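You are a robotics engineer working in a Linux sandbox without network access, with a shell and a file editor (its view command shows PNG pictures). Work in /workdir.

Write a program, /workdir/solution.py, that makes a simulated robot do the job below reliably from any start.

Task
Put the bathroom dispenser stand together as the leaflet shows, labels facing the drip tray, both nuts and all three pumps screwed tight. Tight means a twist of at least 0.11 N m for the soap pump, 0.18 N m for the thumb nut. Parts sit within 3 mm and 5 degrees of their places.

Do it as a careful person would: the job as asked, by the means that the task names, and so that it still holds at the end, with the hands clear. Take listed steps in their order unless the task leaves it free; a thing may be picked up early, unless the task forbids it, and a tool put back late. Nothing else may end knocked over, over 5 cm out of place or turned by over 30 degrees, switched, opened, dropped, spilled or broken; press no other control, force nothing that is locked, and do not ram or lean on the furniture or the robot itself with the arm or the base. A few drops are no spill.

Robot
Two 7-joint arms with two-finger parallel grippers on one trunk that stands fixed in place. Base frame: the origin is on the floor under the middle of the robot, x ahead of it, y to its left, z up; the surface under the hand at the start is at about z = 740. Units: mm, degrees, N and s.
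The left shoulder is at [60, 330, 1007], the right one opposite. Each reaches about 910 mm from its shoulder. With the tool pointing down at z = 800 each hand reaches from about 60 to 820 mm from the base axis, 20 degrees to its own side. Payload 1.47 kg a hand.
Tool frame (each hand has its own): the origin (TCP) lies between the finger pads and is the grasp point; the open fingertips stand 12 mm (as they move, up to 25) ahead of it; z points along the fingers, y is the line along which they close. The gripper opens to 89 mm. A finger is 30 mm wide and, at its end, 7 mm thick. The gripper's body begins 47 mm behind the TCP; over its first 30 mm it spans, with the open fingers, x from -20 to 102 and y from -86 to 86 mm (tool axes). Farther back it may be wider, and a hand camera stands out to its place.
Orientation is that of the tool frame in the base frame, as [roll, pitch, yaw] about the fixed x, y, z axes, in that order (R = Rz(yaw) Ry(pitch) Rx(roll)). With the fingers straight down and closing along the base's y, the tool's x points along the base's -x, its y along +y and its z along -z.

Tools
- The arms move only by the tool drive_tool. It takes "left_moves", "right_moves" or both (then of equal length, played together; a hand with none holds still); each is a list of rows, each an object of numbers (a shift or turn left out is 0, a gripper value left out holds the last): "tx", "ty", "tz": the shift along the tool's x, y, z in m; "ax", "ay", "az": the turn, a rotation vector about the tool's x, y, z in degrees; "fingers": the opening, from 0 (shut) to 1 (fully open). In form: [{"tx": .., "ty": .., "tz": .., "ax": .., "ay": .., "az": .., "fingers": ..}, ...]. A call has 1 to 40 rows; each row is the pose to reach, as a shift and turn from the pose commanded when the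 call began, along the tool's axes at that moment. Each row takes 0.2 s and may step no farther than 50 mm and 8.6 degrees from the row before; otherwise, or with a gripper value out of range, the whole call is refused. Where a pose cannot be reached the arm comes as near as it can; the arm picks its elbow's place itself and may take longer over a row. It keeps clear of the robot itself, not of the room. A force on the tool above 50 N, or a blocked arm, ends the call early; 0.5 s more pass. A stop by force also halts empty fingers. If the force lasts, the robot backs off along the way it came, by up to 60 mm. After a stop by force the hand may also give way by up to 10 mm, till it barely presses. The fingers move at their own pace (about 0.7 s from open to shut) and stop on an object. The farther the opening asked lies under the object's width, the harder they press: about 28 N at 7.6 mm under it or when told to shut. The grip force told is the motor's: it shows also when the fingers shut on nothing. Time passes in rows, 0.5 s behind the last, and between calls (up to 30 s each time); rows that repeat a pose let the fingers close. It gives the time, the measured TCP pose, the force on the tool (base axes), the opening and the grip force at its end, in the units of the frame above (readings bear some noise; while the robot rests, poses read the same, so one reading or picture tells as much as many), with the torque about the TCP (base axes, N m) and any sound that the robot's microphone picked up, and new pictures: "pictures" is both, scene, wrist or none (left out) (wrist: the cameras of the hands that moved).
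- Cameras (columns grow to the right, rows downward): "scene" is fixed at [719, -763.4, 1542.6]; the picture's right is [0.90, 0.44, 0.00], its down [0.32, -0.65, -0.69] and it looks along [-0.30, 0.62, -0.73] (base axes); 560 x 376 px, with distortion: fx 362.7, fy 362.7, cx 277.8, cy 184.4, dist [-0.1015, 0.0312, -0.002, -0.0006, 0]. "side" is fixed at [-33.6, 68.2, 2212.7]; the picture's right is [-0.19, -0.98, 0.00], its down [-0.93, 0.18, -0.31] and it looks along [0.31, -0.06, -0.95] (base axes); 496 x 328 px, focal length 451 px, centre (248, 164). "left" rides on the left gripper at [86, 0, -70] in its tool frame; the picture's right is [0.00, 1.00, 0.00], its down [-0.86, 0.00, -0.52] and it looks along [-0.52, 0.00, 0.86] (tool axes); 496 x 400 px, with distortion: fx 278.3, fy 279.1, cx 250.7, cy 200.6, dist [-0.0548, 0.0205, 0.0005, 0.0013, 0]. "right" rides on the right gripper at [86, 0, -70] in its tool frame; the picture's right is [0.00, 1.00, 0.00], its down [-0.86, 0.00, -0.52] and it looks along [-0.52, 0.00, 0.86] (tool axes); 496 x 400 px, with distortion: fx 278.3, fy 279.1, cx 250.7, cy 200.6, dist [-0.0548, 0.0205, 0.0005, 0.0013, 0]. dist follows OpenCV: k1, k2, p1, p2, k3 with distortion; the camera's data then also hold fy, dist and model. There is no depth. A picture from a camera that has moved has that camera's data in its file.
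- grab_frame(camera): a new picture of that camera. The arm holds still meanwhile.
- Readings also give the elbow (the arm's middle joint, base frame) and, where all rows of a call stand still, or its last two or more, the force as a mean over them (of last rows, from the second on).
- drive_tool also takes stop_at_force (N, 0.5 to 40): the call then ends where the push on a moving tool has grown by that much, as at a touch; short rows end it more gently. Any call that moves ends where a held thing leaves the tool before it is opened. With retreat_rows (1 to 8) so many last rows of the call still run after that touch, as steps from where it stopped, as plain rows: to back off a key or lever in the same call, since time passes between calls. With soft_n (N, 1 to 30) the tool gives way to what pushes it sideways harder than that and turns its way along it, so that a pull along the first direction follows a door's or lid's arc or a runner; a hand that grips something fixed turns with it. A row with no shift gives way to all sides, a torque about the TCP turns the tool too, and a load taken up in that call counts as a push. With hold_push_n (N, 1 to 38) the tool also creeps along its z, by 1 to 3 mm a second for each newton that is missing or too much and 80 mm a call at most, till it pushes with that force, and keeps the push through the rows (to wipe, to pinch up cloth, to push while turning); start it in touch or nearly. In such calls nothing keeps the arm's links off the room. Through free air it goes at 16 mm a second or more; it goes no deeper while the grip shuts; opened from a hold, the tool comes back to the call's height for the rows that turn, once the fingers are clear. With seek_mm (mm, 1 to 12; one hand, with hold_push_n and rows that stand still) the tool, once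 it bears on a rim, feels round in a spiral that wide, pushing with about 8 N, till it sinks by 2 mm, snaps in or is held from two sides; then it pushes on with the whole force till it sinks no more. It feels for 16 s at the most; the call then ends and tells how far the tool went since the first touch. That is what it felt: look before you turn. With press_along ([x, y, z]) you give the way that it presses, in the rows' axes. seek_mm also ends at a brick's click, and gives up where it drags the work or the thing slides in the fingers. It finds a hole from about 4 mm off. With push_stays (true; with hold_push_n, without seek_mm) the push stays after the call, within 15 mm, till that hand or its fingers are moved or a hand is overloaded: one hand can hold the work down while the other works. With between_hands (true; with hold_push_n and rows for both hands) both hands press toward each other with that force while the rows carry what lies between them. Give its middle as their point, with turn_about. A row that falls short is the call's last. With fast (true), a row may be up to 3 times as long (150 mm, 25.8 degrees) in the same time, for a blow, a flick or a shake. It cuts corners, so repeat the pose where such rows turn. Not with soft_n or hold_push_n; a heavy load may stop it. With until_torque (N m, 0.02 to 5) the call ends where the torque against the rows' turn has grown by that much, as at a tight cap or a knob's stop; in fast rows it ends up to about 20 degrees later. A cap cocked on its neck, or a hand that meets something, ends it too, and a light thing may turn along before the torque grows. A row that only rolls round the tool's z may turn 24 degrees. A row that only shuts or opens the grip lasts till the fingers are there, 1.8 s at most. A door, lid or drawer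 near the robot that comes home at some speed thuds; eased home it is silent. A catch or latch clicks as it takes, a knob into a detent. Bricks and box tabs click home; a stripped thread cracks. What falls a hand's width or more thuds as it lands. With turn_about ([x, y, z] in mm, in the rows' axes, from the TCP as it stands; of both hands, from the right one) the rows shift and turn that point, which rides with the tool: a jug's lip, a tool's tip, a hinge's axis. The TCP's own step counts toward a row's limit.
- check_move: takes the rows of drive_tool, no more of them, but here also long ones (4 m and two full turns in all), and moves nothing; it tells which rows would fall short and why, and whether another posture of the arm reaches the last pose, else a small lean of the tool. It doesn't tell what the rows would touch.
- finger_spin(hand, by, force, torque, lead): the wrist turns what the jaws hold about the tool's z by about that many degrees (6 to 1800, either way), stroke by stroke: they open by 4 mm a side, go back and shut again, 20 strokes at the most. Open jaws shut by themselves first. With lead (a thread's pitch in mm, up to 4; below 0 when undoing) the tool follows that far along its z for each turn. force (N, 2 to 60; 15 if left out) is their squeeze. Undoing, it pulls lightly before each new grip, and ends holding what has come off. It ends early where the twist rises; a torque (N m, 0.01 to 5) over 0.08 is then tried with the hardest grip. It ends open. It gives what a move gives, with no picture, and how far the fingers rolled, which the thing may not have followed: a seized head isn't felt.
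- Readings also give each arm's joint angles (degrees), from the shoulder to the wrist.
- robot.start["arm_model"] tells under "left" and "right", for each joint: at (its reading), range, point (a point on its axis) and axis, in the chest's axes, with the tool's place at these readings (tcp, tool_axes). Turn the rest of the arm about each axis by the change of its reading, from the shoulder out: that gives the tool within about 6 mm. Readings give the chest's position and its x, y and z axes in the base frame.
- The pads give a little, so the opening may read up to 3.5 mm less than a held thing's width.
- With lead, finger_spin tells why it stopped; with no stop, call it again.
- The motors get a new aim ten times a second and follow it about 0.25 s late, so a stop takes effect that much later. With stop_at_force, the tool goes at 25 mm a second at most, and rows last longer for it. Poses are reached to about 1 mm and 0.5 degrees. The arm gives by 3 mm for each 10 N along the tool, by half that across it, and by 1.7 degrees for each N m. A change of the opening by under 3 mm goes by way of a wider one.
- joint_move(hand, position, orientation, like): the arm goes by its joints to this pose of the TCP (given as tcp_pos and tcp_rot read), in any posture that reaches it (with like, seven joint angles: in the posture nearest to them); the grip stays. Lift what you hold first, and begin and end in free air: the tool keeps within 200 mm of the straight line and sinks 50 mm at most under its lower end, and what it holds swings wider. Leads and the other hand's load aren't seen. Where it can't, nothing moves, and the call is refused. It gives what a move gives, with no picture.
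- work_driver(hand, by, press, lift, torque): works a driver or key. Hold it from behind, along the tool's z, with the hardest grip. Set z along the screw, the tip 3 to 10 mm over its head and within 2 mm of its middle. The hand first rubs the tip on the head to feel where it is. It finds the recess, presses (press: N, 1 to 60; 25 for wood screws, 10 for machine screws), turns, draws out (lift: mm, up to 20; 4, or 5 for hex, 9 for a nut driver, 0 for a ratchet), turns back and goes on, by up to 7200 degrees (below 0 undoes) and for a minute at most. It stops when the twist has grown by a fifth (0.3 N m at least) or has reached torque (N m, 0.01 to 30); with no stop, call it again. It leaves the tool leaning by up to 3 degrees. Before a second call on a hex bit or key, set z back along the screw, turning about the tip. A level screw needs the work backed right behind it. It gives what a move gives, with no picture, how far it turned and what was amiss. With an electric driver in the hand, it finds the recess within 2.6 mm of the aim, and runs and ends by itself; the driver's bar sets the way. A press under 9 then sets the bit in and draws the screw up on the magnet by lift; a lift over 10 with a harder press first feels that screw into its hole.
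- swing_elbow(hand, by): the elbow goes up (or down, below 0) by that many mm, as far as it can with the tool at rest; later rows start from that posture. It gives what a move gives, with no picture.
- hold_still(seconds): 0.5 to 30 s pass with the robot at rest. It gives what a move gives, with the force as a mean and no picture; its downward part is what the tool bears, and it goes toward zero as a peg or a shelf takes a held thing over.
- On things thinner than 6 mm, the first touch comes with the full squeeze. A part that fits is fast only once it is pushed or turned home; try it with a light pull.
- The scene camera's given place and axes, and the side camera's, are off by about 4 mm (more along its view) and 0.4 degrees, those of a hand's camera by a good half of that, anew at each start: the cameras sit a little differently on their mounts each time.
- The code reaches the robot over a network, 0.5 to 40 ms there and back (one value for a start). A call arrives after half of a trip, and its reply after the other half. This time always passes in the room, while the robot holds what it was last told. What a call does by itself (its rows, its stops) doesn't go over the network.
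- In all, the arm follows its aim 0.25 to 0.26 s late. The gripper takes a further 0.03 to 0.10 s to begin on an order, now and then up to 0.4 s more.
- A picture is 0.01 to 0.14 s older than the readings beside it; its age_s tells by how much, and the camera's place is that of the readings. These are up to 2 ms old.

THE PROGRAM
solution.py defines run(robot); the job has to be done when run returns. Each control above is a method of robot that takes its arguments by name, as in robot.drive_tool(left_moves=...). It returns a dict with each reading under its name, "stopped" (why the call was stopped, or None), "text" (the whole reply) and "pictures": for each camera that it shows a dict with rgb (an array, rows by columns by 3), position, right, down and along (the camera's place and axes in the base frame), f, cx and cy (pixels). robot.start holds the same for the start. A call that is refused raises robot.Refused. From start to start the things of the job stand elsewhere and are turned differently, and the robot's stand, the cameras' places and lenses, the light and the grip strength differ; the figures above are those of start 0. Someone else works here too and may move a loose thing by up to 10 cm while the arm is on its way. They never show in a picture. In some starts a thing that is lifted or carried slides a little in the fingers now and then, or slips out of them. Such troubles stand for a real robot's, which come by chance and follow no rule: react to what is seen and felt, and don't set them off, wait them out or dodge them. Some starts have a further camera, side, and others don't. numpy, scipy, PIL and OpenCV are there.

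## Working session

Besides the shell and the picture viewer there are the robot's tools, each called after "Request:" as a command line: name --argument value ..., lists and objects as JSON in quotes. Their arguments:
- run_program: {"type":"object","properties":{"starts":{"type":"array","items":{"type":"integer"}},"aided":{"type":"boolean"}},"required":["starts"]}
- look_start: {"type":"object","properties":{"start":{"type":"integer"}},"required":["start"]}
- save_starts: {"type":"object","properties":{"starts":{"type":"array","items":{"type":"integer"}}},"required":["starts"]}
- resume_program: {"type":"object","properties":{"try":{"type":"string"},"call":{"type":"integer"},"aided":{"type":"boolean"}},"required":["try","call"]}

Start 0 reads:
time_s: 0.0
left_tcp_pos: [383.3, 80.9, 1105.1]
left_tcp_rot: [-180.0, 0.0, -180.0]
left_ft_force: [-1.1, 0.4, -0.2]
left_torque: [0.04, -0.01, 0.01]
left_grip_width: 88.7
left_gripper_force: 0.1
left_joint angles: [37.7, -13.2, -0.1, 108.2, 0.0, 85.0, -142.3]
left_elbow: [47.3, 339.8, 1304.9]
right_tcp_pos: [376.2, -268.9, 1071.0]
right_tcp_rot: [180.0, 0.0, -179.9]
right_ft_force: [-1.1, 0.1, 0.4]
right_torque: [0.0, -0.01, 0.02]
right_grip_width: 89.0
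right_gripper_force: 0.0
right_joint angles: [72.6, -46.0, -40.5, 126.3, -27.9, 91.6, -139.1]
right_elbow: [37.9, -515.1, 1238.6]
chest position: [-0.1, 0.0, 1007.0]
chest axes: [[1.0, 0.0004, 0.0], [-0.0004, 1.0, 0.0], [0.0, 0.0, 1.0]]
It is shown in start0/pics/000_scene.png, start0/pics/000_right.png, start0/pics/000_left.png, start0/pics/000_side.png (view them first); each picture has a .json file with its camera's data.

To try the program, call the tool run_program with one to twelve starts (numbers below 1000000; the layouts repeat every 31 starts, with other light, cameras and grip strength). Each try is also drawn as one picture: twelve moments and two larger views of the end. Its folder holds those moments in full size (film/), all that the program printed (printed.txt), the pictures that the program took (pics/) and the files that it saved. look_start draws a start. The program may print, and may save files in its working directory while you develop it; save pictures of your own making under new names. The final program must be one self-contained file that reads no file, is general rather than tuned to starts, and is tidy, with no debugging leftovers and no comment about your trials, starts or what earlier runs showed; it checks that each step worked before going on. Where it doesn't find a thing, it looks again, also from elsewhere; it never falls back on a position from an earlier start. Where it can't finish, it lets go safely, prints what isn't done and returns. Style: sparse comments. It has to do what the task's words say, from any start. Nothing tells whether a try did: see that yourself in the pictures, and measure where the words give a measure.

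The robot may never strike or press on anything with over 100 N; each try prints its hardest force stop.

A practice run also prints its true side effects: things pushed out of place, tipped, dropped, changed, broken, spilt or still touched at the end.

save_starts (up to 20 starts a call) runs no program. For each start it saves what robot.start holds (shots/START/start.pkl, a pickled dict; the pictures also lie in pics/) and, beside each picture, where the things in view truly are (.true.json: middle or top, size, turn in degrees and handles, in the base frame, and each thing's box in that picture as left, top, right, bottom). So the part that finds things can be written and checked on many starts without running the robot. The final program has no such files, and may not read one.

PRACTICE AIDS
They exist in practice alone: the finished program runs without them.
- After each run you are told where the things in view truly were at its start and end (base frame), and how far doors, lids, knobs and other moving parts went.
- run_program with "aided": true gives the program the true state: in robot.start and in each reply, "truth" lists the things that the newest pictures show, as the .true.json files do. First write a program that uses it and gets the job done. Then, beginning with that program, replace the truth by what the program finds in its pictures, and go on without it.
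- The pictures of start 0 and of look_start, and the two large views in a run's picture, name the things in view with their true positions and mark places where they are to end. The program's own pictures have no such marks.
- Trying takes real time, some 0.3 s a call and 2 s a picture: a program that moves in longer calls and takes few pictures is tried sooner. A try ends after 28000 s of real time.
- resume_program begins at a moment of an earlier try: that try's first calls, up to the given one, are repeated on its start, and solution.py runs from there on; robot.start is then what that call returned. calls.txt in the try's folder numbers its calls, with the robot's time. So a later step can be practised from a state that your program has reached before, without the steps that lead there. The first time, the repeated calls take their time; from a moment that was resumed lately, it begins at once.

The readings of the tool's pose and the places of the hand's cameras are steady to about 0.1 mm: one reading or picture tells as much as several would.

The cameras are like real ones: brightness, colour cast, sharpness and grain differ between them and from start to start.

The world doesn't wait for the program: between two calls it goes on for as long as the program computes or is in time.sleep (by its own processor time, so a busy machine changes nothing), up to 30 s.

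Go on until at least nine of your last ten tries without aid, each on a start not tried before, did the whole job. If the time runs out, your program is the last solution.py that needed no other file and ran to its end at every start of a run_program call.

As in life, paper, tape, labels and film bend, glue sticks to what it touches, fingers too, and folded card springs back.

```bash
cd /workdir; ls -laR . | head -50; cat start0/pics/*.json; nproc; free -g; python3 -c "import cv2, scipy, numpy; print(cv2.__version__, scipy.__version__, numpy.__version__)"; pip list 2>/dev/null
```

```text
.:
total 16
drwxr-xr-x  4 agent agent 4096 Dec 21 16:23 .
drwxr-xr-x 22 root  root  4096 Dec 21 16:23 ..
drwxr-xr-x  2 agent agent 4096 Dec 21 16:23 pics
drwxr-xr-x  3 agent agent 4096 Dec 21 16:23 start0

./pics:
total 8
drwxr-xr-x 2 agent agent 4096 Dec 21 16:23 .
drwxr-xr-x 4 agent agent 4096 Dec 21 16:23 ..

./start0:
total 12
drwxr-xr-x 3 agent agent 4096 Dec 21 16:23 .
drwxr-xr-x 4 agent agent 4096 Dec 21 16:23 ..
drwxr-xr-x 2 agent agent 4096 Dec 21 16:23 pics

./start0/pics:
total 976
drwxr-xr-x 2 agent agent   4096 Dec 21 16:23 .
drwxr-xr-x 3 agent agent   4096 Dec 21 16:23 ..
-rw-r--r-- 1 agent agent    269 Jan  1  1970 000_left.json
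-rw-r--r-- 1 agent agent 239025 Jan  1  1970 000_left.png
-rw-r--r-- 1 agent agent    271 Jan  1  1970 000_right.json
-rw-r--r-- 1 agent agent 230027 Jan  1  1970 000_right.png
-rw-r--r-- 1 agent agent    275 Jan  1  1970 000_scene.json
-rw-r--r-- 1 agent agent 268836 Jan  1  1970 000_scene.png
-rw-r--r-- 1 agent agent    195 Jan  1  1970 000_side.json
-rw-r--r-- 1 agent agent 229237 Jan  1  1970 000_side.png
{"position": [298.9, 81.4, 1175.1], "right": [-0.0011, 1.0, 0.001], "down": [0.8558, 0.0003, 0.5173], "along": [0.5173, 0.0014, -0.8558], "f": 278.3, "cx": 250.7, "cy": 200.6, "fy": 279.1, "dist": [-0.0548, 0.0205, 0.0005, 0.0013, 0], "model": "radial", "age_s": 0.028}{"position": [290.7, -268.8, 1141.7], "right": [-0.0013, 1.0, 0.0012], "down": [0.8555, 0.0004, 0.5179], "along": [0.5179, 0.0017, -0.8555], "f": 278.3, "cx": 250.7, "cy": 200.6, "fy": 279.1, "dist": [-0.0548, 0.0205, 0.0005, 0.0013, 0], "model": "radial", "age_s": 0.03}{"position": [719.0, -763.4, 1542.6], "right": [0.8975, 0.4411, 0.0], "down": [0.3208, -0.6527, -0.6863], "along": [-0.3027, 0.6159, -0.7273], "f": 362.7, "cx": 277.8, "cy": 184.4, "fy": 362.7, "dist": [-0.1015, 0.0312, -0.002, -0.0006, 0], "model": "radial", "age_s": 0.046}{"position": [-33.6, 68.2, 2212.7], "right": [-0.1932, -0.9812, 0.0], "down": [-0.9315, 0.1834, -0.314], "along": [0.3081, -0.0607, -0.9494], "f": 450.6, "cx": 248.0, "cy": 164.0, "age_s": 0.099}2
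               total        used        free      shared  buff/cache   available
Mem:               3           0           3           0           0           3
Swap:              0           0           0
4.12.0 1.16.1 2.3.5
```

View /workdir/start0/pics/000_scene.png

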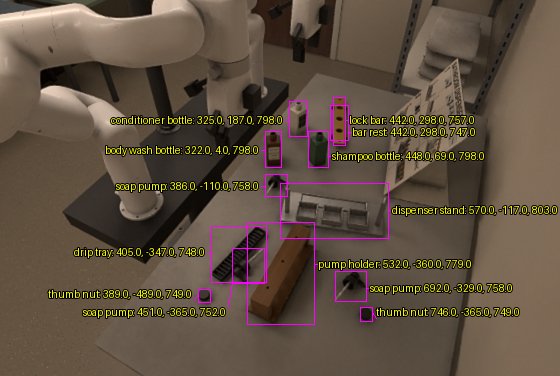

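View /workdir/start0/pics/000_right.png

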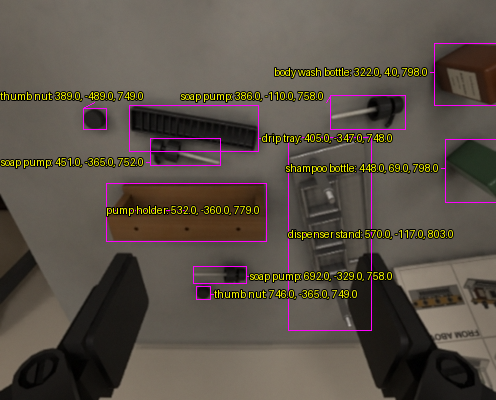

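View /workdir/start0/pics/000_left.png

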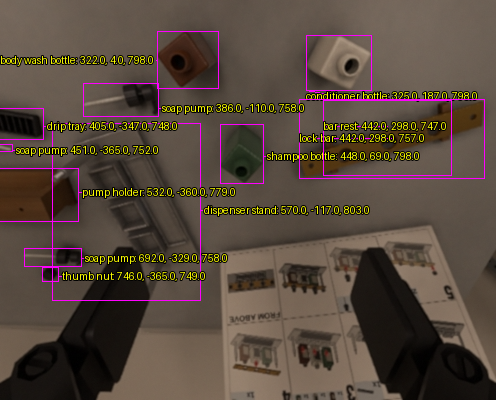

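View /workdir/start0/pics/000_side.png

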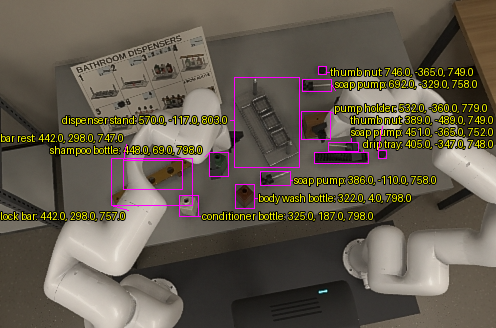

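Request:
save_starts --starts '[0,1,2,3,4,5,6,7,8,9,10,11,12,13,14,15,16,17,18,19]'

```text
shots/0: start.pkl, pics/000_scene.true.json, pics/000_right.true.json, pics/000_left.true.json, pics/000_side.true.json
shots/1: start.pkl, pics/000_scene.true.json, pics/000_right.true.json, pics/000_left.true.json, pics/000_side.true.json
shots/2: start.pkl, pics/000_scene.true.json, pics/000_right.true.json, pics/000_left.true.json, pics/000_side.true.json
shots/3: start.pkl, pics/000_scene.true.json, pics/000_right.true.json, pics/000_left.true.json, pics/000_side.true.json
shots/4: start.pkl, pics/000_scene.true.json, pics/000_right.true.json, pics/000_left.true.json, pics/000_side.true.json
shots/5: start.pkl, pics/000_scene.true.json, pics/000_right.true.json, pics/000_left.true.json, pics/000_side.true.json
shots/6: start.pkl, pics/000_scene.true.json, pics/000_right.true.json, pics/000_left.true.json, pics/000_side.true.json
shots/7: start.pkl, pics/000_scene.true.json, pics/000_right.true.json, pics/000_left.true.json, pics/000_side.true.json
shots/8: start.pkl, pics/000_scene.true.json, pics/000_right.true.json, pics/000_left.true.json, pics/000_side.true.json
shots/9: start.pkl, pics/000_scene.true.json, pics/000_right.true.json, pics/000_left.true.json, pics/000_side.true.json
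shots/10: start.pkl, pics/000_scene.true.json, pics/000_right.true.json, pics/000_left.true.json, pics/000_side.true.json
shots/11: start.pkl, pics/000_scene.true.json, pics/000_right.true.json, pics/000_left.true.json, pics/000_side.true.json
shots/12: start.pkl, pics/000_scene.true.json, pics/000_right.true.json, pics/000_left.true.json, pics/000_side.true.json
shots/13: start.pkl, pics/000_scene.true.json, pics/000_right.true.json, pics/000_left.true.json, pics/000_side.true.json
shots/14: start.pkl, pics/000_scene.true.json, pics/000_right.true.json, pics/000_left.true.json, pics/000_side.true.json
shots/15: start.pkl, pics/000_scene.true.json, pics/000_right.true.json, pics/000_left.true.json, pics/000_side.true.json
shots/16: start.pkl, pics/000_scene.true.json, pics/000_right.true.json, pics/000_left.true.json, pics/000_side.true.json
shots/17: start.pkl, pics/000_scene.true.json, pics/000_right.true.json, pics/000_left.true.json, pics/000_side.true.json
shots/18: start.pkl, pics/000_scene.true.json, pics/000_right.true.json, pics/000_left.true.json, pics/000_side.true.json
shots/19: start.pkl, pics/000_scene.true.json, pics/000_right.true.json, pics/000_left.true.json, pics/000_side.true.json
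```

Request:
look_start --start 1

```text
time_s: 0.0
left_tcp_pos: [351.4, 172.4, 1105.0]
left_tcp_rot: [180.0, 0.0, -179.9]
left_ft_force: [-0.3, 0.0, 0.1]
left_torque: [0.03, -0.02, -0.02]
left_grip_width: 88.7
left_gripper_force: 0.0
left_joint angles: [66.0, -32.3, -26.5, 120.1, -13.8, 89.4, -136.7]
left_elbow: [34.9, 447.0, 1278.5]
right_tcp_pos: [446.9, -200.0, 1068.2]
right_tcp_rot: [180.0, 0.1, -180.0]
right_ft_force: [-0.8, -1.0, -0.5]
right_torque: [0.0, 0.0, -0.01]
right_grip_width: 89.0
right_gripper_force: 0.1
right_joint angles: [92.9, -32.1, -57.1, 113.4, -26.6, 85.8, -137.6]
right_elbow: [109.7, -461.3, 1271.8]
chest position: [0.1, -0.0, 1007.0]
chest axes: [[1.0, 0.0004, 0.0], [-0.0004, 1.0, 0.0], [0.0, 0.0, 1.0]]
pictures: runs/002_start1/pics/000_scene.png, runs/002_start1/pics/000_right.png, runs/002_start1/pics/000_left.png, runs/002_start1/pics/000_side.png
```

```bash
cd /workdir; ls shots/0 shots/0/pics; cat shots/0/pics/000_scene.true.json; echo; python3 -c "
import pickle
s=pickle.load(open('shots/0/start.pkl','rb'))
for k,v in s.items():
    if k=='pictures':
        for c,p in v.items(): print(c,{a:(b if a!='rgb' else b.shape) for a,b in p.items()})
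    else: print(k,repr(v))
"
```

```text
shots/0:
pics
start.pkl

shots/0/pics:
000_left.json
000_left.png
000_left.true.json
000_right.json
000_right.png
000_right.true.json
000_scene.json
000_scene.png
000_scene.true.json
000_side.json
000_side.png
000_side.true.json
{"time_s": 0.0, "things": [{"name": "dispenser stand", "centre": [570.0, -117.0, 803.0], "size": [284.0, 112.0, 126.0], "yaw": -164.0, "tilt": 0, "foot_top_z": [740.0, 866.0], "box": [280, 183, 388, 238]}, {"name": "shampoo bottle", "centre": [448.0, 69.0, 798.0], "size": [44.0, 44.0, 117.0], "yaw": 142.0, "tilt": 0, "foot_top_z": [740.0, 857.0], "box": [308, 131, 328, 167]}, {"name": "conditioner bottle", "centre": [325.0, 187.0, 798.0], "size": [44.0, 44.0, 117.0], "yaw": 67.0, "tilt": 0, "foot_top_z": [740.0, 857.0], "box": [289, 101, 307, 136]}, {"name": "body wash bottle", "centre": [322.0, 4.0, 798.0], "size": [44.0, 44.0, 117.0], "yaw": 33.0, "tilt": 0, "foot_top_z": [740.0, 857.0], "box": [265, 131, 281, 167]}, {"name": "lock bar", "centre": [442.0, 298.0, 757.0], "size": [280.0, 38.0, 6.0], "yaw": -71.0, "tilt": 0, "foot_top_z": [754.0, 760.0], "box": [333, 97, 345, 145]}, {"name": "drip tray", "centre": [405.0, -347.0, 748.0], "size": [180.0, 34.0, 16.0], "yaw": -100.0, "tilt": 0, "foot_top_z": [740.0, 756.0], "box": [211, 226, 266, 282]}, {"name": "soap pump", "centre": [386.0, -110.0, 758.0], "size": [32.0, 52.0, 101.0], "yaw": -139.0, "tilt": 102, "foot_top_z": [726.0, 791.0], "box": [265, 174, 287, 196]}, {"name": "soap pump", "centre": [451.0, -365.0, 752.0], "size": [32.0, 52.0, 101.0], "yaw": -16.0, "tilt": 90, "foot_top_z": [728.0, 777.0], "box": [232, 248, 264, 283]}, {"name": "soap pump", "centre": [692.0, -329.0, 758.0], "size": [32.0, 52.0, 101.0], "yaw": -159.0, "tilt": 102, "foot_top_z":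 [726.0, 791.0], "box": [335, 271, 366, 301]}, {"name": "thumb nut", "centre": [389.0, -489.0, 749.0], "size": [27.0, 27.0, 18.0], "yaw": -35.0, "tilt": 0, "foot_top_z": [740.0, 758.0], "box": [198, 289, 210, 302]}, {"name": "thumb nut", "centre": [746.0, -365.0, 749.0], "size": [27.0, 27.0, 18.0], "yaw": 141.0, "tilt": 0, "foot_top_z": [740.0, 758.0], "box": [360, 307, 372, 321]}, {"name": "pump holder", "centre": [532.0, -360.0, 779.0], "size": [230.0, 70.0, 78.0], "yaw": -90.0, "tilt": 0, "foot_top_z": [740.0, 818.0], "box": [247, 222, 314, 324]}, {"name": "bar rest", "centre": [442.0, 298.0, 747.0], "size": [192.0, 60.0, 14.0], "yaw": -71.0, "tilt": 0, "foot_top_z": [740.0, 754.0], "box": [330, 105, 348, 140]}]}
stopped None
text 'time_s: 0.0\nleft_tcp_pos: [383.3, 80.9, 1105.1]\nleft_tcp_rot: [-180.0, 0.0, -180.0]\nleft_ft_force: [-1.1, 0.4, -0.2]\nleft_torque: [0.04, -0.01, 0.01]\nleft_grip_width: 88.7\nleft_gripper_force: 0.1\nleft_joint angles: [37.7, -13.2, -0.1, 108.2, 0.0, 85.0, -142.3]\nleft_elbow: [47.3, 339.8, 1304.9]\nright_tcp_pos: [376.2, -268.9, 1071.0]\nright_tcp_rot: [180.0, 0.0, -179.9]\nright_ft_force: [-1.1, 0.1, 0.4]\nright_torque: [0.0, -0.01, 0.02]\nright_grip_width: 89.0\nright_gripper_force: 0.0\nright_joint angles: [72.6, -46.0, -40.5, 126.3, -27.9, 91.6, -139.1]\nright_elbow: [37.9, -515.1, 1238.6]\nchest position: [-0.1, 0.0, 1007.0]\nchest axes: [[1.0, 0.0004, 0.0], [-0.0004, 1.0, 0.0], [0.0, 0.0, 1.0]]'
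time_s 0.0
left_tcp_pos [383.3, 80.9, 1105.1]
left_tcp_rot [-180.0, 0.0, -180.0]
left_ft_force [-1.1, 0.4, -0.2]
left_torque [0.04, -0.01, 0.01]
left_grip_width 88.7
left_gripper_force 0.1
left_joint angles [37.7, -13.2, -0.1, 108.2, 0.0, 85.0, -142.3]
left_elbow [47.3, 339.8, 1304.9]
right_tcp_pos [376.2, -268.9, 1071.0]
right_tcp_rot [180.0, 0.0, -179.9]
right_ft_force [-1.1, 0.1, 0.4]
right_torque [0.0, -0.01, 0.02]
right_grip_width 89.0
right_gripper_force 0.0
right_joint angles [72.6, -46.0, -40.5, 126.3, -27.9, 91.6, -139.1]
right_elbow [37.9, -515.1, 1238.6]
chest position [-0.1, 0.0, 1007.0]
chest axes [[1.0, 0.0004, 0.0], [-0.0004, 1.0, 0.0], [0.0, 0.0, 1.0]]
scene {'position': array([ 719. , -763.4, 1542.6]), 'right': array([0.8975, 0.4411, 0.    ]), 'down': array([ 0.3208, -0.6527, -0.6863]), 'along': array([-0.3027,  0.6159, -0.7273]), 'f': 362.7, 'cx': 277.8, 'cy': 184.4, 'fy': 362.7, 'dist': array([-0.1015,  0.0312, -0.002 , -0.0006,  0.    ]), 'model': 'radial', 'age_s': 0.046, 'rgb': (376, 560, 3)}
right {'position': array([ 290.7, -268.8, 1141.7]), 'right': array([-0.0013,  1.    ,  0.0012]), 'down': array([8.555e-01, 4.000e-04, 5.179e-01]), 'along': array([ 0.5179,  0.0017, -0.8555]), 'f': 278.3, 'cx': 250.7, 'cy': 200.6, 'fy': 279.1, 'dist': array([-0.0548,  0.0205,  0.0005,  0.0013,  0.    ]), 'model': 'radial', 'age_s': 0.03, 'rgb': (400, 496, 3)}
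left {'position': array([ 298.9,   81.4, 1175.1]), 'right': array([-0.0011,  1.    ,  0.001 ]), 'down': array([8.558e-01, 3.000e-04, 5.173e-01]), 'along': array([ 0.5173,  0.0014, -0.8558]), 'f': 278.3, 'cx': 250.7, 'cy': 200.6, 'fy': 279.1, 'dist': array([-0.0548,  0.0205,  0.0005,  0.0013,  0.    ]), 'model': 'radial', 'age_s': 0.028, 'rgb': (400, 496, 3)}
side {'position': array([ -33.6,   68.2, 2212.7]), 'right': array([-0.1932, -0.9812,  0.    ]), 'down': array([-0.9315,  0.1834, -0.314 ]), 'along': array([ 0.3081, -0.0607, -0.9494]), 'f': 450.6, 'cx': 248.0, 'cy': 164.0, 'age_s': 0.099, 'rgb': (328, 496, 3)}
arm_model {'left': {'at': [37.71, -13.2, -0.06, 108.17, -0.02, 85.03, -142.32], 'range': [[-175.0, 175.0], [-116.0, 118.0], [-175.0, 175.0], [-3.0, 181.0], [-175.0, 175.0], [-95.0, 178.0], [-175.0, 175.0]], 'point': [[60.0, 330.0, 0.0], [60.0, 330.0, 0.0], [7.1, 370.9, 285.3], [47.5, 339.7, 297.2], [323.0, 127.2, 344.8], [323.0, 127.2, 344.8], [383.2, 80.7, 247.8]], 'axis': [[0.0, 0.0, -1.0], [0.6117, 0.7911, 0.0], [0.1806, -0.1397, -0.9736], [0.6109, 0.7917, -0.0002], [-0.7887, 0.6086, 0.0867], [0.6109, 0.7917, 0.0001], [-0.0001, 0.0, 1.0]], 'slides': [False, False, False, False, False, False, False], 'tcp': [383.2, 80.7, 98.0], 'tool_axes': [[-1.0, -0.0004, -0.0001], [-0.0004, 1.0, 0.0], [0.0001, 0.0, -1.0]]}, 'right': {'at': [72.58, -46.0, -40.55, 126.3, -27.91, 91.63, -139.07], 'range': [[-175.0, 175.0], [-116.0, 118.0], [-175.0, 175.0], [-3.0, 181.0], [-175.0, 175.0], [-95.0, 178.0], [-175.0, 175.0]], 'point': [[60.0, -330.0, 0.0], [60.0, -330.0, 0.0], [-3.1, -531.1, 203.5], [37.8, -514.9, 232.2], [318.5, -319.1, 310.7], [318.5, -319.1, 310.7], [376.0, -269.2, 213.8]], 'axis': [[0.0, 0.0, 1.0], [-0.9541, 0.2994, 0.0], [-0.2154, -0.6864, 0.6946], [-0.5899,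 0.6583, 0.4676], [0.7547, 0.6554, 0.0293], [-0.6557, 0.755, -0.0002], [0.0008, 0.0004, -1.0]], 'slides': [False, False, False, False, False, False, False], 'tcp': [376.1, -269.2, 64.0], 'tool_axes': [[-1.0, -0.0007, -0.0008], [-0.0007, 1.0, 0.0004], [0.0008, 0.0004, -1.0]]}}
```

Request:
save_starts --starts '[20,21,22,23,24,25,26,27,28,29,30]'

```text
shots/20: start.pkl, pics/000_scene.true.json, pics/000_right.true.json, pics/000_left.true.json, pics/000_side.true.json
shots/21: start.pkl, pics/000_scene.true.json, pics/000_right.true.json, pics/000_left.true.json, pics/000_side.true.json
shots/22: start.pkl, pics/000_scene.true.json, pics/000_right.true.json, pics/000_left.true.json, pics/000_side.true.json
shots/23: start.pkl, pics/000_scene.true.json, pics/000_right.true.json, pics/000_left.true.json, pics/000_side.true.json
shots/24: start.pkl, pics/000_scene.true.json, pics/000_right.true.json, pics/000_left.true.json, pics/000_side.true.json
shots/25: start.pkl, pics/000_scene.true.json, pics/000_right.true.json, pics/000_left.true.json, pics/000_side.true.json
shots/26: start.pkl, pics/000_scene.true.json, pics/000_right.true.json, pics/000_left.true.json, pics/000_side.true.json
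shots/27: start.pkl, pics/000_scene.true.json, pics/000_right.true.json, pics/000_left.true.json, pics/000_side.true.json
shots/28: start.pkl, pics/000_scene.true.json, pics/000_right.true.json, pics/000_left.true.json, pics/000_side.true.json
shots/29: start.pkl, pics/000_scene.true.json, pics/000_right.true.json, pics/000_left.true.json, pics/000_side.true.json
shots/30: start.pkl, pics/000_scene.true.json, pics/000_right.true.json, pics/000_left.true.json, pics/000_side.true.json
```

```bash
cd /workdir; mkdir -p tools view; cat > tools/ov.py <<'E'
import pickle,json,numpy as np,cv2,glob
ims=[]
for s in range(31):
    st=pickle.load(open(f'shots/{s}/start.pkl','rb'))
    th={}
    allt=[]
    for f in glob.glob(f'shots/{s}/pics/*.true.json'):
        for t in json.load(open(f))['things']:
            k=(t['name'],tuple(t['centre']))
            th[k]=t
    print(s,list(st['pictures']), st['left_tcp_pos'],st['right_tcp_pos'],st['chest position'])
    for k in sorted(th):
        t=th[k]; print('   ',t['name'],t['centre'],t['size'],t['yaw'],t['tilt'],t['foot_top_z'])
E
python3 tools/ov.py > view/ov.txt; head -75 view/ov.txt; grep -v '^  ' view/ov.txt
```

```text
0 ['scene', 'right', 'left', 'side'] [383.3, 80.9, 1105.1] [376.2, -268.9, 1071.0] [-0.1, 0.0, 1007.0]
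    bar rest [442.0, 298.0, 747.0] [192.0, 60.0, 14.0] -71.0 0 [740.0, 754.0]
    body wash bottle [322.0, 4.0, 798.0] [44.0, 44.0, 117.0] 33.0 0 [740.0, 857.0]
    conditioner bottle [325.0, 187.0, 798.0] [44.0, 44.0, 117.0] 67.0 0 [740.0, 857.0]
    dispenser stand [570.0, -117.0, 803.0] [284.0, 112.0, 126.0] -164.0 0 [740.0, 866.0]
    drip tray [405.0, -347.0, 748.0] [180.0, 34.0, 16.0] -100.0 0 [740.0, 756.0]
    lock bar [442.0, 298.0, 757.0] [280.0, 38.0, 6.0] -71.0 0 [754.0, 760.0]
    pump holder [532.0, -360.0, 779.0] [230.0, 70.0, 78.0] -90.0 0 [740.0, 818.0]
    shampoo bottle [448.0, 69.0, 798.0] [44.0, 44.0, 117.0] 142.0 0 [740.0, 857.0]
    soap pump [386.0, -110.0, 758.0] [32.0, 52.0, 101.0] -139.0 102 [726.0, 791.0]
    soap pump [451.0, -365.0, 752.0] [32.0, 52.0, 101.0] -16.0 90 [728.0, 777.0]
    soap pump [692.0, -329.0, 758.0] [32.0, 52.0, 101.0] -159.0 102 [726.0, 791.0]
    thumb nut [389.0, -489.0, 749.0] [27.0, 27.0, 18.0] -35.0 0 [740.0, 758.0]
    thumb nut [746.0, -365.0, 749.0] [27.0, 27.0, 18.0] 141.0 0 [740.0, 758.0]
1 ['scene', 'right', 'left', 'side'] [351.4, 172.4, 1105.0] [446.9, -200.0, 1068.2] [0.1, -0.0, 1007.0]
    body wash bottle [550.0, 490.0, 798.0] [44.0, 44.0, 117.0] 172.0 0 [740.0, 857.0]
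    conditioner bottle [699.0, 199.0, 798.0] [44.0, 44.0, 117.0] -147.0 0 [740.0, 857.0]
    dispenser stand [722.0, 34.0, 803.0] [284.0, 112.0, 126.0] 163.0 0 [740.0, 866.0]
    drip tray [536.0, -177.0, 748.0] [180.0, 34.0, 16.0] -91.0 0 [740.0, 756.0]
    lock bar [758.0, 431.0, 757.0] [280.0, 38.0, 6.0] -112.0 0 [754.0, 760.0]
    pump holder [732.0, -210.0, 779.0] [230.0, 70.0, 78.0] -90.0 0 [740.0, 818.0]
    shampoo bottle [584.0, 392.0, 798.0] [44.0, 44.0, 117.0] -153.0 0 [740.0, 857.0]
    soap pump [501.0, -267.0, 752.0] [32.0, 52.0, 101.0] 26.0 90 [728.0, 777.0]
    soap pump [505.0, -120.0, 754.0] [32.0, 52.0, 101.0] -63.0 80 [715.0, 793.0]
    soap pump [653.0, -71.0, 758.0] [32.0, 52.0, 101.0] 36.0 100 [726.0, 789.0]
    thumb nut [466.0, -163.0, 749.0] [27.0, 27.0, 18.0] -171.0 0 [740.0, 758.0]
    thumb nut [658.0, -197.0, 749.0] [27.0, 27.0, 18.0] 9.0 0 [740.0, 758.0]
2 ['scene', 'right', 'left', 'side'] [373.5, 118.0, 1104.6] [387.4, -253.4, 1059.1] [-0.0, -0.1, 1007.2]
    bar rest [519.0, 255.0, 747.0] [192.0, 60.0, 14.0] -70.0 0 [740.0, 754.0]
    body wash bottle [352.0, 274.0, 798.0] [44.0, 44.0, 117.0] -5.0 0 [740.0, 857.0]
    conditioner bottle [668.0, 229.0, 798.0] [44.0, 44.0, 117.0] -105.0 0 [740.0, 857.0]
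    dispenser stand [609.0, -46.0, 803.0] [284.0, 112.0, 126.0] -93.0 0 [740.0, 866.0]
    drip tray [426.0, -419.0, 748.0] [180.0, 34.0, 16.0] 13.0 0 [740.0, 756.0]
    lock bar [519.0, 255.0, 757.0] [280.0, 38.0, 6.0] -70.0 0 [754.0, 760.0]
    pump holder [603.0, -401.0, 779.0] [230.0, 70.0, 78.0] -100.0 0 [740.0, 818.0]
    shampoo bottle [398.0, 188.0, 798.0] [44.0, 44.0, 117.0] 101.0 0 [740.0, 857.0]
    soap pump [288.0, -275.0, 758.0] [32.0, 52.0, 101.0] 69.0 102 [726.0, 791.0]
    soap pump [560.0, -423.0, 762.0] [32.0, 52.0, 101.0] -53.0 100 [734.0, 791.0]
    soap pump [595.0, -267.0, 759.0] [32.0, 52.0, 101.0] -120.0 102 [728.0, 790.0]
    thumb nut [388.0, -91.0, 749.0] [27.0, 27.0, 18.0] 1.0 0 [740.0, 758.0]
    thumb nut [736.0, -118.0, 749.0] [27.0, 27.0, 18.0] -138.0 0 [740.0, 758.0]
3 ['scene', 'right', 'left', 'side'] [359.2, 155.8, 1102.5] [359.0, -156.6, 1127.8] [-0.1, -0.1, 1007.0]
    body wash bottle [454.0, 87.0, 798.0] [44.0, 44.0, 117.0] -162.0 0 [740.0, 857.0]
    conditioner bottle [449.0, 212.0, 798.0] [44.0, 44.0, 117.0] 42.0 0 [740.0, 857.0]
    dispenser stand [614.0, 58.0, 803.0] [284.0, 112.0, 126.0] -87.0 0 [740.0, 866.0]
    drip tray [519.0, -321.0, 748.0] [180.0, 34.0, 16.0] -99.0 0 [740.0, 756.0]
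    lock bar [655.0, 413.0, 757.0] [280.0, 38.0, 6.0] -91.0 0 [754.0, 760.0]
    shampoo bottle [593.0, 260.0, 798.0] [44.0, 44.0, 117.0] -12.0 0 [740.0, 857.0]
    soap pump [574.0, -380.0, 752.0] [32.0, 52.0, 101.0] -7.0 90 [728.0, 777.0]
    soap pump [714.0, -19.0, 758.0] [32.0, 52.0, 101.0] 77.0 102 [726.0, 791.0]
    soap pump [804.0, 244.0, 759.0] [32.0, 52.0, 101.0] -91.0 102 [728.0, 790.0]
    thumb nut [498.0, -24.0, 749.0] [27.0, 27.0, 18.0] 34.0 0 [740.0, 758.0]
    thumb nut [817.0, -226.0, 749.0] [27.0, 27.0, 18.0] -93.0 0 [740.0, 758.0]
4 ['scene', 'right', 'left', 'side'] [411.2, 212.9, 1095.0] [368.5, -132.3, 1131.6] [-0.0, 0.1, 1007.1]
    body wash bottle [641.0, 302.0, 798.0] [44.0, 44.0, 117.0] 43.0 0 [740.0, 857.0]
    conditioner bottle [511.0, 240.0, 798.0] [44.0, 44.0, 117.0] 17.0 0 [740.0, 857.0]
    dispenser stand [671.0, 111.0, 803.0] [284.0, 112.0, 126.0] -4.0 0 [740.0, 866.0]
    drip tray [556.0, -195.0, 748.0] [180.0, 34.0, 16.0] -14.0 0 [740.0, 756.0]
    lock bar [757.0, 390.0, 757.0] [280.0, 38.0, 6.0] -108.0 0 [754.0, 760.0]
    shampoo bottle [551.0, 434.0, 798.0] [44.0, 44.0, 117.0] 136.0 0 [740.0, 857.0]
    soap pump [497.0, -302.0, 752.0] [32.0, 52.0, 101.0] -32.0 90 [728.0, 777.0]
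    soap pump [632.0, -261.0, 758.0] [32.0, 52.0, 101.0] 118.0 102 [726.0, 791.0]
    soap pump [693.0, 46.0, 766.0] [32.0, 52.0, 101.0] 67.0 102 [730.0, 801.0]
    thumb nut [639.0, -295.0, 749.0] [27.0, 27.0, 18.0] -36.0 0 [740.0, 758.0]
    thumb nut [717.0, -2.0, 749.0] [27.0, 27.0, 18.0] -151.0 0 [740.0, 758.0]
5 ['scene', 'right', 'left', 'side'] [350.0, 175.2, 1098.3] [420.8, -192.5, 1075.8] [-0.1, -0.0, 1006.9]
    bar rest [582.0, 271.0, 747.0] [192.0, 60.0, 14.0] -104.0 0 [740.0, 754.0]
    body wash bottle [471.0, 160.0, 798.0] [44.0, 44.0, 117.0] 43.0 0 [740.0, 857.0]
    conditioner bottle [441.0, 386.0, 798.0] [44.0, 44.0, 117.0] 60.0 0 [740.0, 857.0]
    dispenser stand [691.0, -44.0, 803.0] [284.0, 112.0, 126.0] 171.0 0 [740.0, 866.0]
    drip tray [391.0, -378.0, 748.0] [180.0, 34.0, 16.0] -132.0 0 [740.0, 756.0]
    lock bar [582.0, 271.0, 757.0] [280.0, 38.0, 6.0] -104.0 0 [754.0, 760.0]
    pump holder [582.0, -310.0, 779.0] [230.0, 70.0, 78.0] -90.0 0 [740.0, 818.0]
    shampoo bottle [394.0, 516.0, 798.0] [44.0, 44.0, 117.0] 73.0 0 [740.0, 857.0]
    soap pump [285.0, -324.0, 758.0] [32.0, 52.0, 101.0] 134.0 102 [726.0, 791.0]
0 ['scene', 'right', 'left', 'side'] [383.3, 80.9, 1105.1] [376.2, -268.9, 1071.0] [-0.1, 0.0, 1007.0]
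1 ['scene', 'right', 'left', 'side'] [351.4, 172.4, 1105.0] [446.9, -200.0, 1068.2] [0.1, -0.0, 1007.0]
2 ['scene', 'right', 'left', 'side'] [373.5, 118.0, 1104.6] [387.4, -253.4, 1059.1] [-0.0, -0.1, 1007.2]
3 ['scene', 'right', 'left', 'side'] [359.2, 155.8, 1102.5] [359.0, -156.6, 1127.8] [-0.1, -0.1, 1007.0]
4 ['scene', 'right', 'left', 'side'] [411.2, 212.9, 1095.0] [368.5, -132.3, 1131.6] [-0.0, 0.1, 1007.1]
5 ['scene', 'right', 'left', 'side'] [350.0, 175.2, 1098.3] [420.8, -192.5, 1075.8] [-0.1, -0.0, 1006.9]
6 ['scene', 'right', 'left', 'side'] [368.4, 132.8, 1076.7] [411.6, -211.7, 1062.5] [-0.0, -0.2, 1007.0]
7 ['scene', 'right', 'left', 'side'] [400.5, 231.6, 1108.8] [366.9, -136.7, 1138.1] [-0.0, -0.0, 1007.1]
8 ['scene', 'right', 'left', 'side'] [442.4, 232.9, 1045.7] [356.2, -162.9, 1097.6] [-0.0, 0.2, 1007.1]
9 ['scene', 'right', 'left', 'side'] [449.3, 111.0, 1052.8] [399.6, -289.0, 1062.7] [0.1, 0.0, 1006.9]
10 ['scene', 'right', 'left', 'side'] [381.4, 89.6, 1103.1] [380.4, -263.6, 1117.2] [0.1, 0.1, 1007.0]
11 ['scene', 'right', 'left', 'side'] [423.8, 185.9, 1072.9] [366.4, -137.7, 1107.8] [0.0, 0.0, 1006.8]
12 ['scene', 'right', 'left', 'side'] [426.7, 178.7, 1072.9] [468.7, -645.0, 1125.4] [-0.0, 0.1, 1007.0]
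13 ['scene', 'right', 'left', 'side'] [342.0, 191.0, 1146.9] [421.2, -192.2, 1055.9] [-0.1, -0.0, 1007.1]
14 ['scene', 'right', 'left', 'side'] [366.2, 138.3, 1103.5] [374.1, -116.1, 1113.8] [0.1, -0.1, 1007.0]
15 ['scene', 'right', 'left', 'side'] [394.5, 241.8, 1110.1] [385.9, -66.2, 1074.2] [0.0, -0.0, 1007.1]
16 ['scene', 'right', 'left', 'side'] [388.9, 47.2, 1067.5] [401.5, -230.3, 1059.1] [-0.1, -0.3, 1007.1]
17 ['scene', 'right', 'left', 'side'] [359.8, 154.3, 1148.1] [406.8, -220.4, 1102.7] [0.0, 0.0, 1007.0]
18 ['scene', 'right', 'left', 'side'] [338.8, 196.4, 1125.9] [381.4, -88.5, 1135.2] [-0.0, 0.1, 1006.8]
19 ['scene', 'right', 'left', 'side'] [374.2, 115.2, 1144.2] [436.9, -152.5, 1064.9] [-0.0, -0.1, 1006.9]
20 ['scene', 'right', 'left', 'side'] [442.5, 135.2, 1049.7] [327.2, -215.5, 1152.5] [-0.0, -0.0, 1007.0]
21 ['scene', 'right', 'left', 'side'] [361.2, 151.3, 1124.7] [357.0, -161.1, 1127.0] [0.1, 0.0, 1007.1]
22 ['scene', 'right', 'left', 'side'] [415.6, 514.3, 1152.6] [402.9, -280.3, 1093.3] [0.0, -0.1, 1007.0]
23 ['scene', 'right', 'left', 'side'] [366.9, 136.9, 1095.9] [410.6, -213.3, 1096.8] [0.1, -0.0, 1006.9]
24 ['scene', 'right', 'left', 'side'] [398.2, 236.3, 1050.6] [379.6, -95.3, 1131.9] [0.1, 0.1, 1007.0]
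25 ['scene', 'right', 'left', 'side'] [383.5, 79.1, 1057.5] [402.5, -228.6, 1069.5] [-0.1, -0.1, 1006.9]
26 ['scene', 'right', 'left', 'side'] [399.7, 233.2, 1060.4] [381.1, -89.9, 1113.8] [-0.0, -0.0, 1007.1]
27 ['scene', 'right', 'left', 'side'] [379.6, 96.3, 1094.4] [355.6, -163.4, 1118.5] [0.0, -0.2, 1006.9]
28 ['scene', 'right', 'left', 'side'] [370.9, 125.9, 1130.6] [411.5, -212.1, 1066.5] [-0.0, 0.0, 1006.8]
29 ['scene', 'right', 'left', 'side'] [376.6, 107.5, 1147.2] [405.7, -222.4, 1085.3] [-0.1, -0.1, 1007.1]
30 ['scene', 'right', 'left', 'side'] [357.0, 161.1, 1113.8] [354.5, -166.7, 1117.5] [-0.0, 0.0, 1007.0]
```

```bash
cd /workdir; cat > tools/mont.py <<'E'
import pickle,numpy as np,cv2,sys
cam=sys.argv[1]; ss=[int(a) for a in sys.argv[2:]]
ims=[]
for s in ss:
    st=pickle.load(open(f'shots/{s}/start.pkl','rb'))
    im=cv2.cvtColor(st['pictures'][cam]['rgb'],cv2.COLOR_RGB2BGR).copy()
    cv2.putText(im,str(s),(5,20),0,0.7,(0,255,255),2)
    ims.append(im)
while len(ims)%3: ims.append(ims[0]*0)
cv2.imwrite(f'view/m_{cam}.png',np.vstack([np.hstack(ims[i:i+3]) for i in range(0,len(ims),3)]))
E
python3 tools/mont.py scene 0 1 2 3 4 5 6 7 8; python3 tools/mont.py side 0 1 2 3 4 5 6 7 8 9 10 11;  python3 tools/mont.py left 0 1 2 3 4 5 6 7 8
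```

```text
(no output)
```

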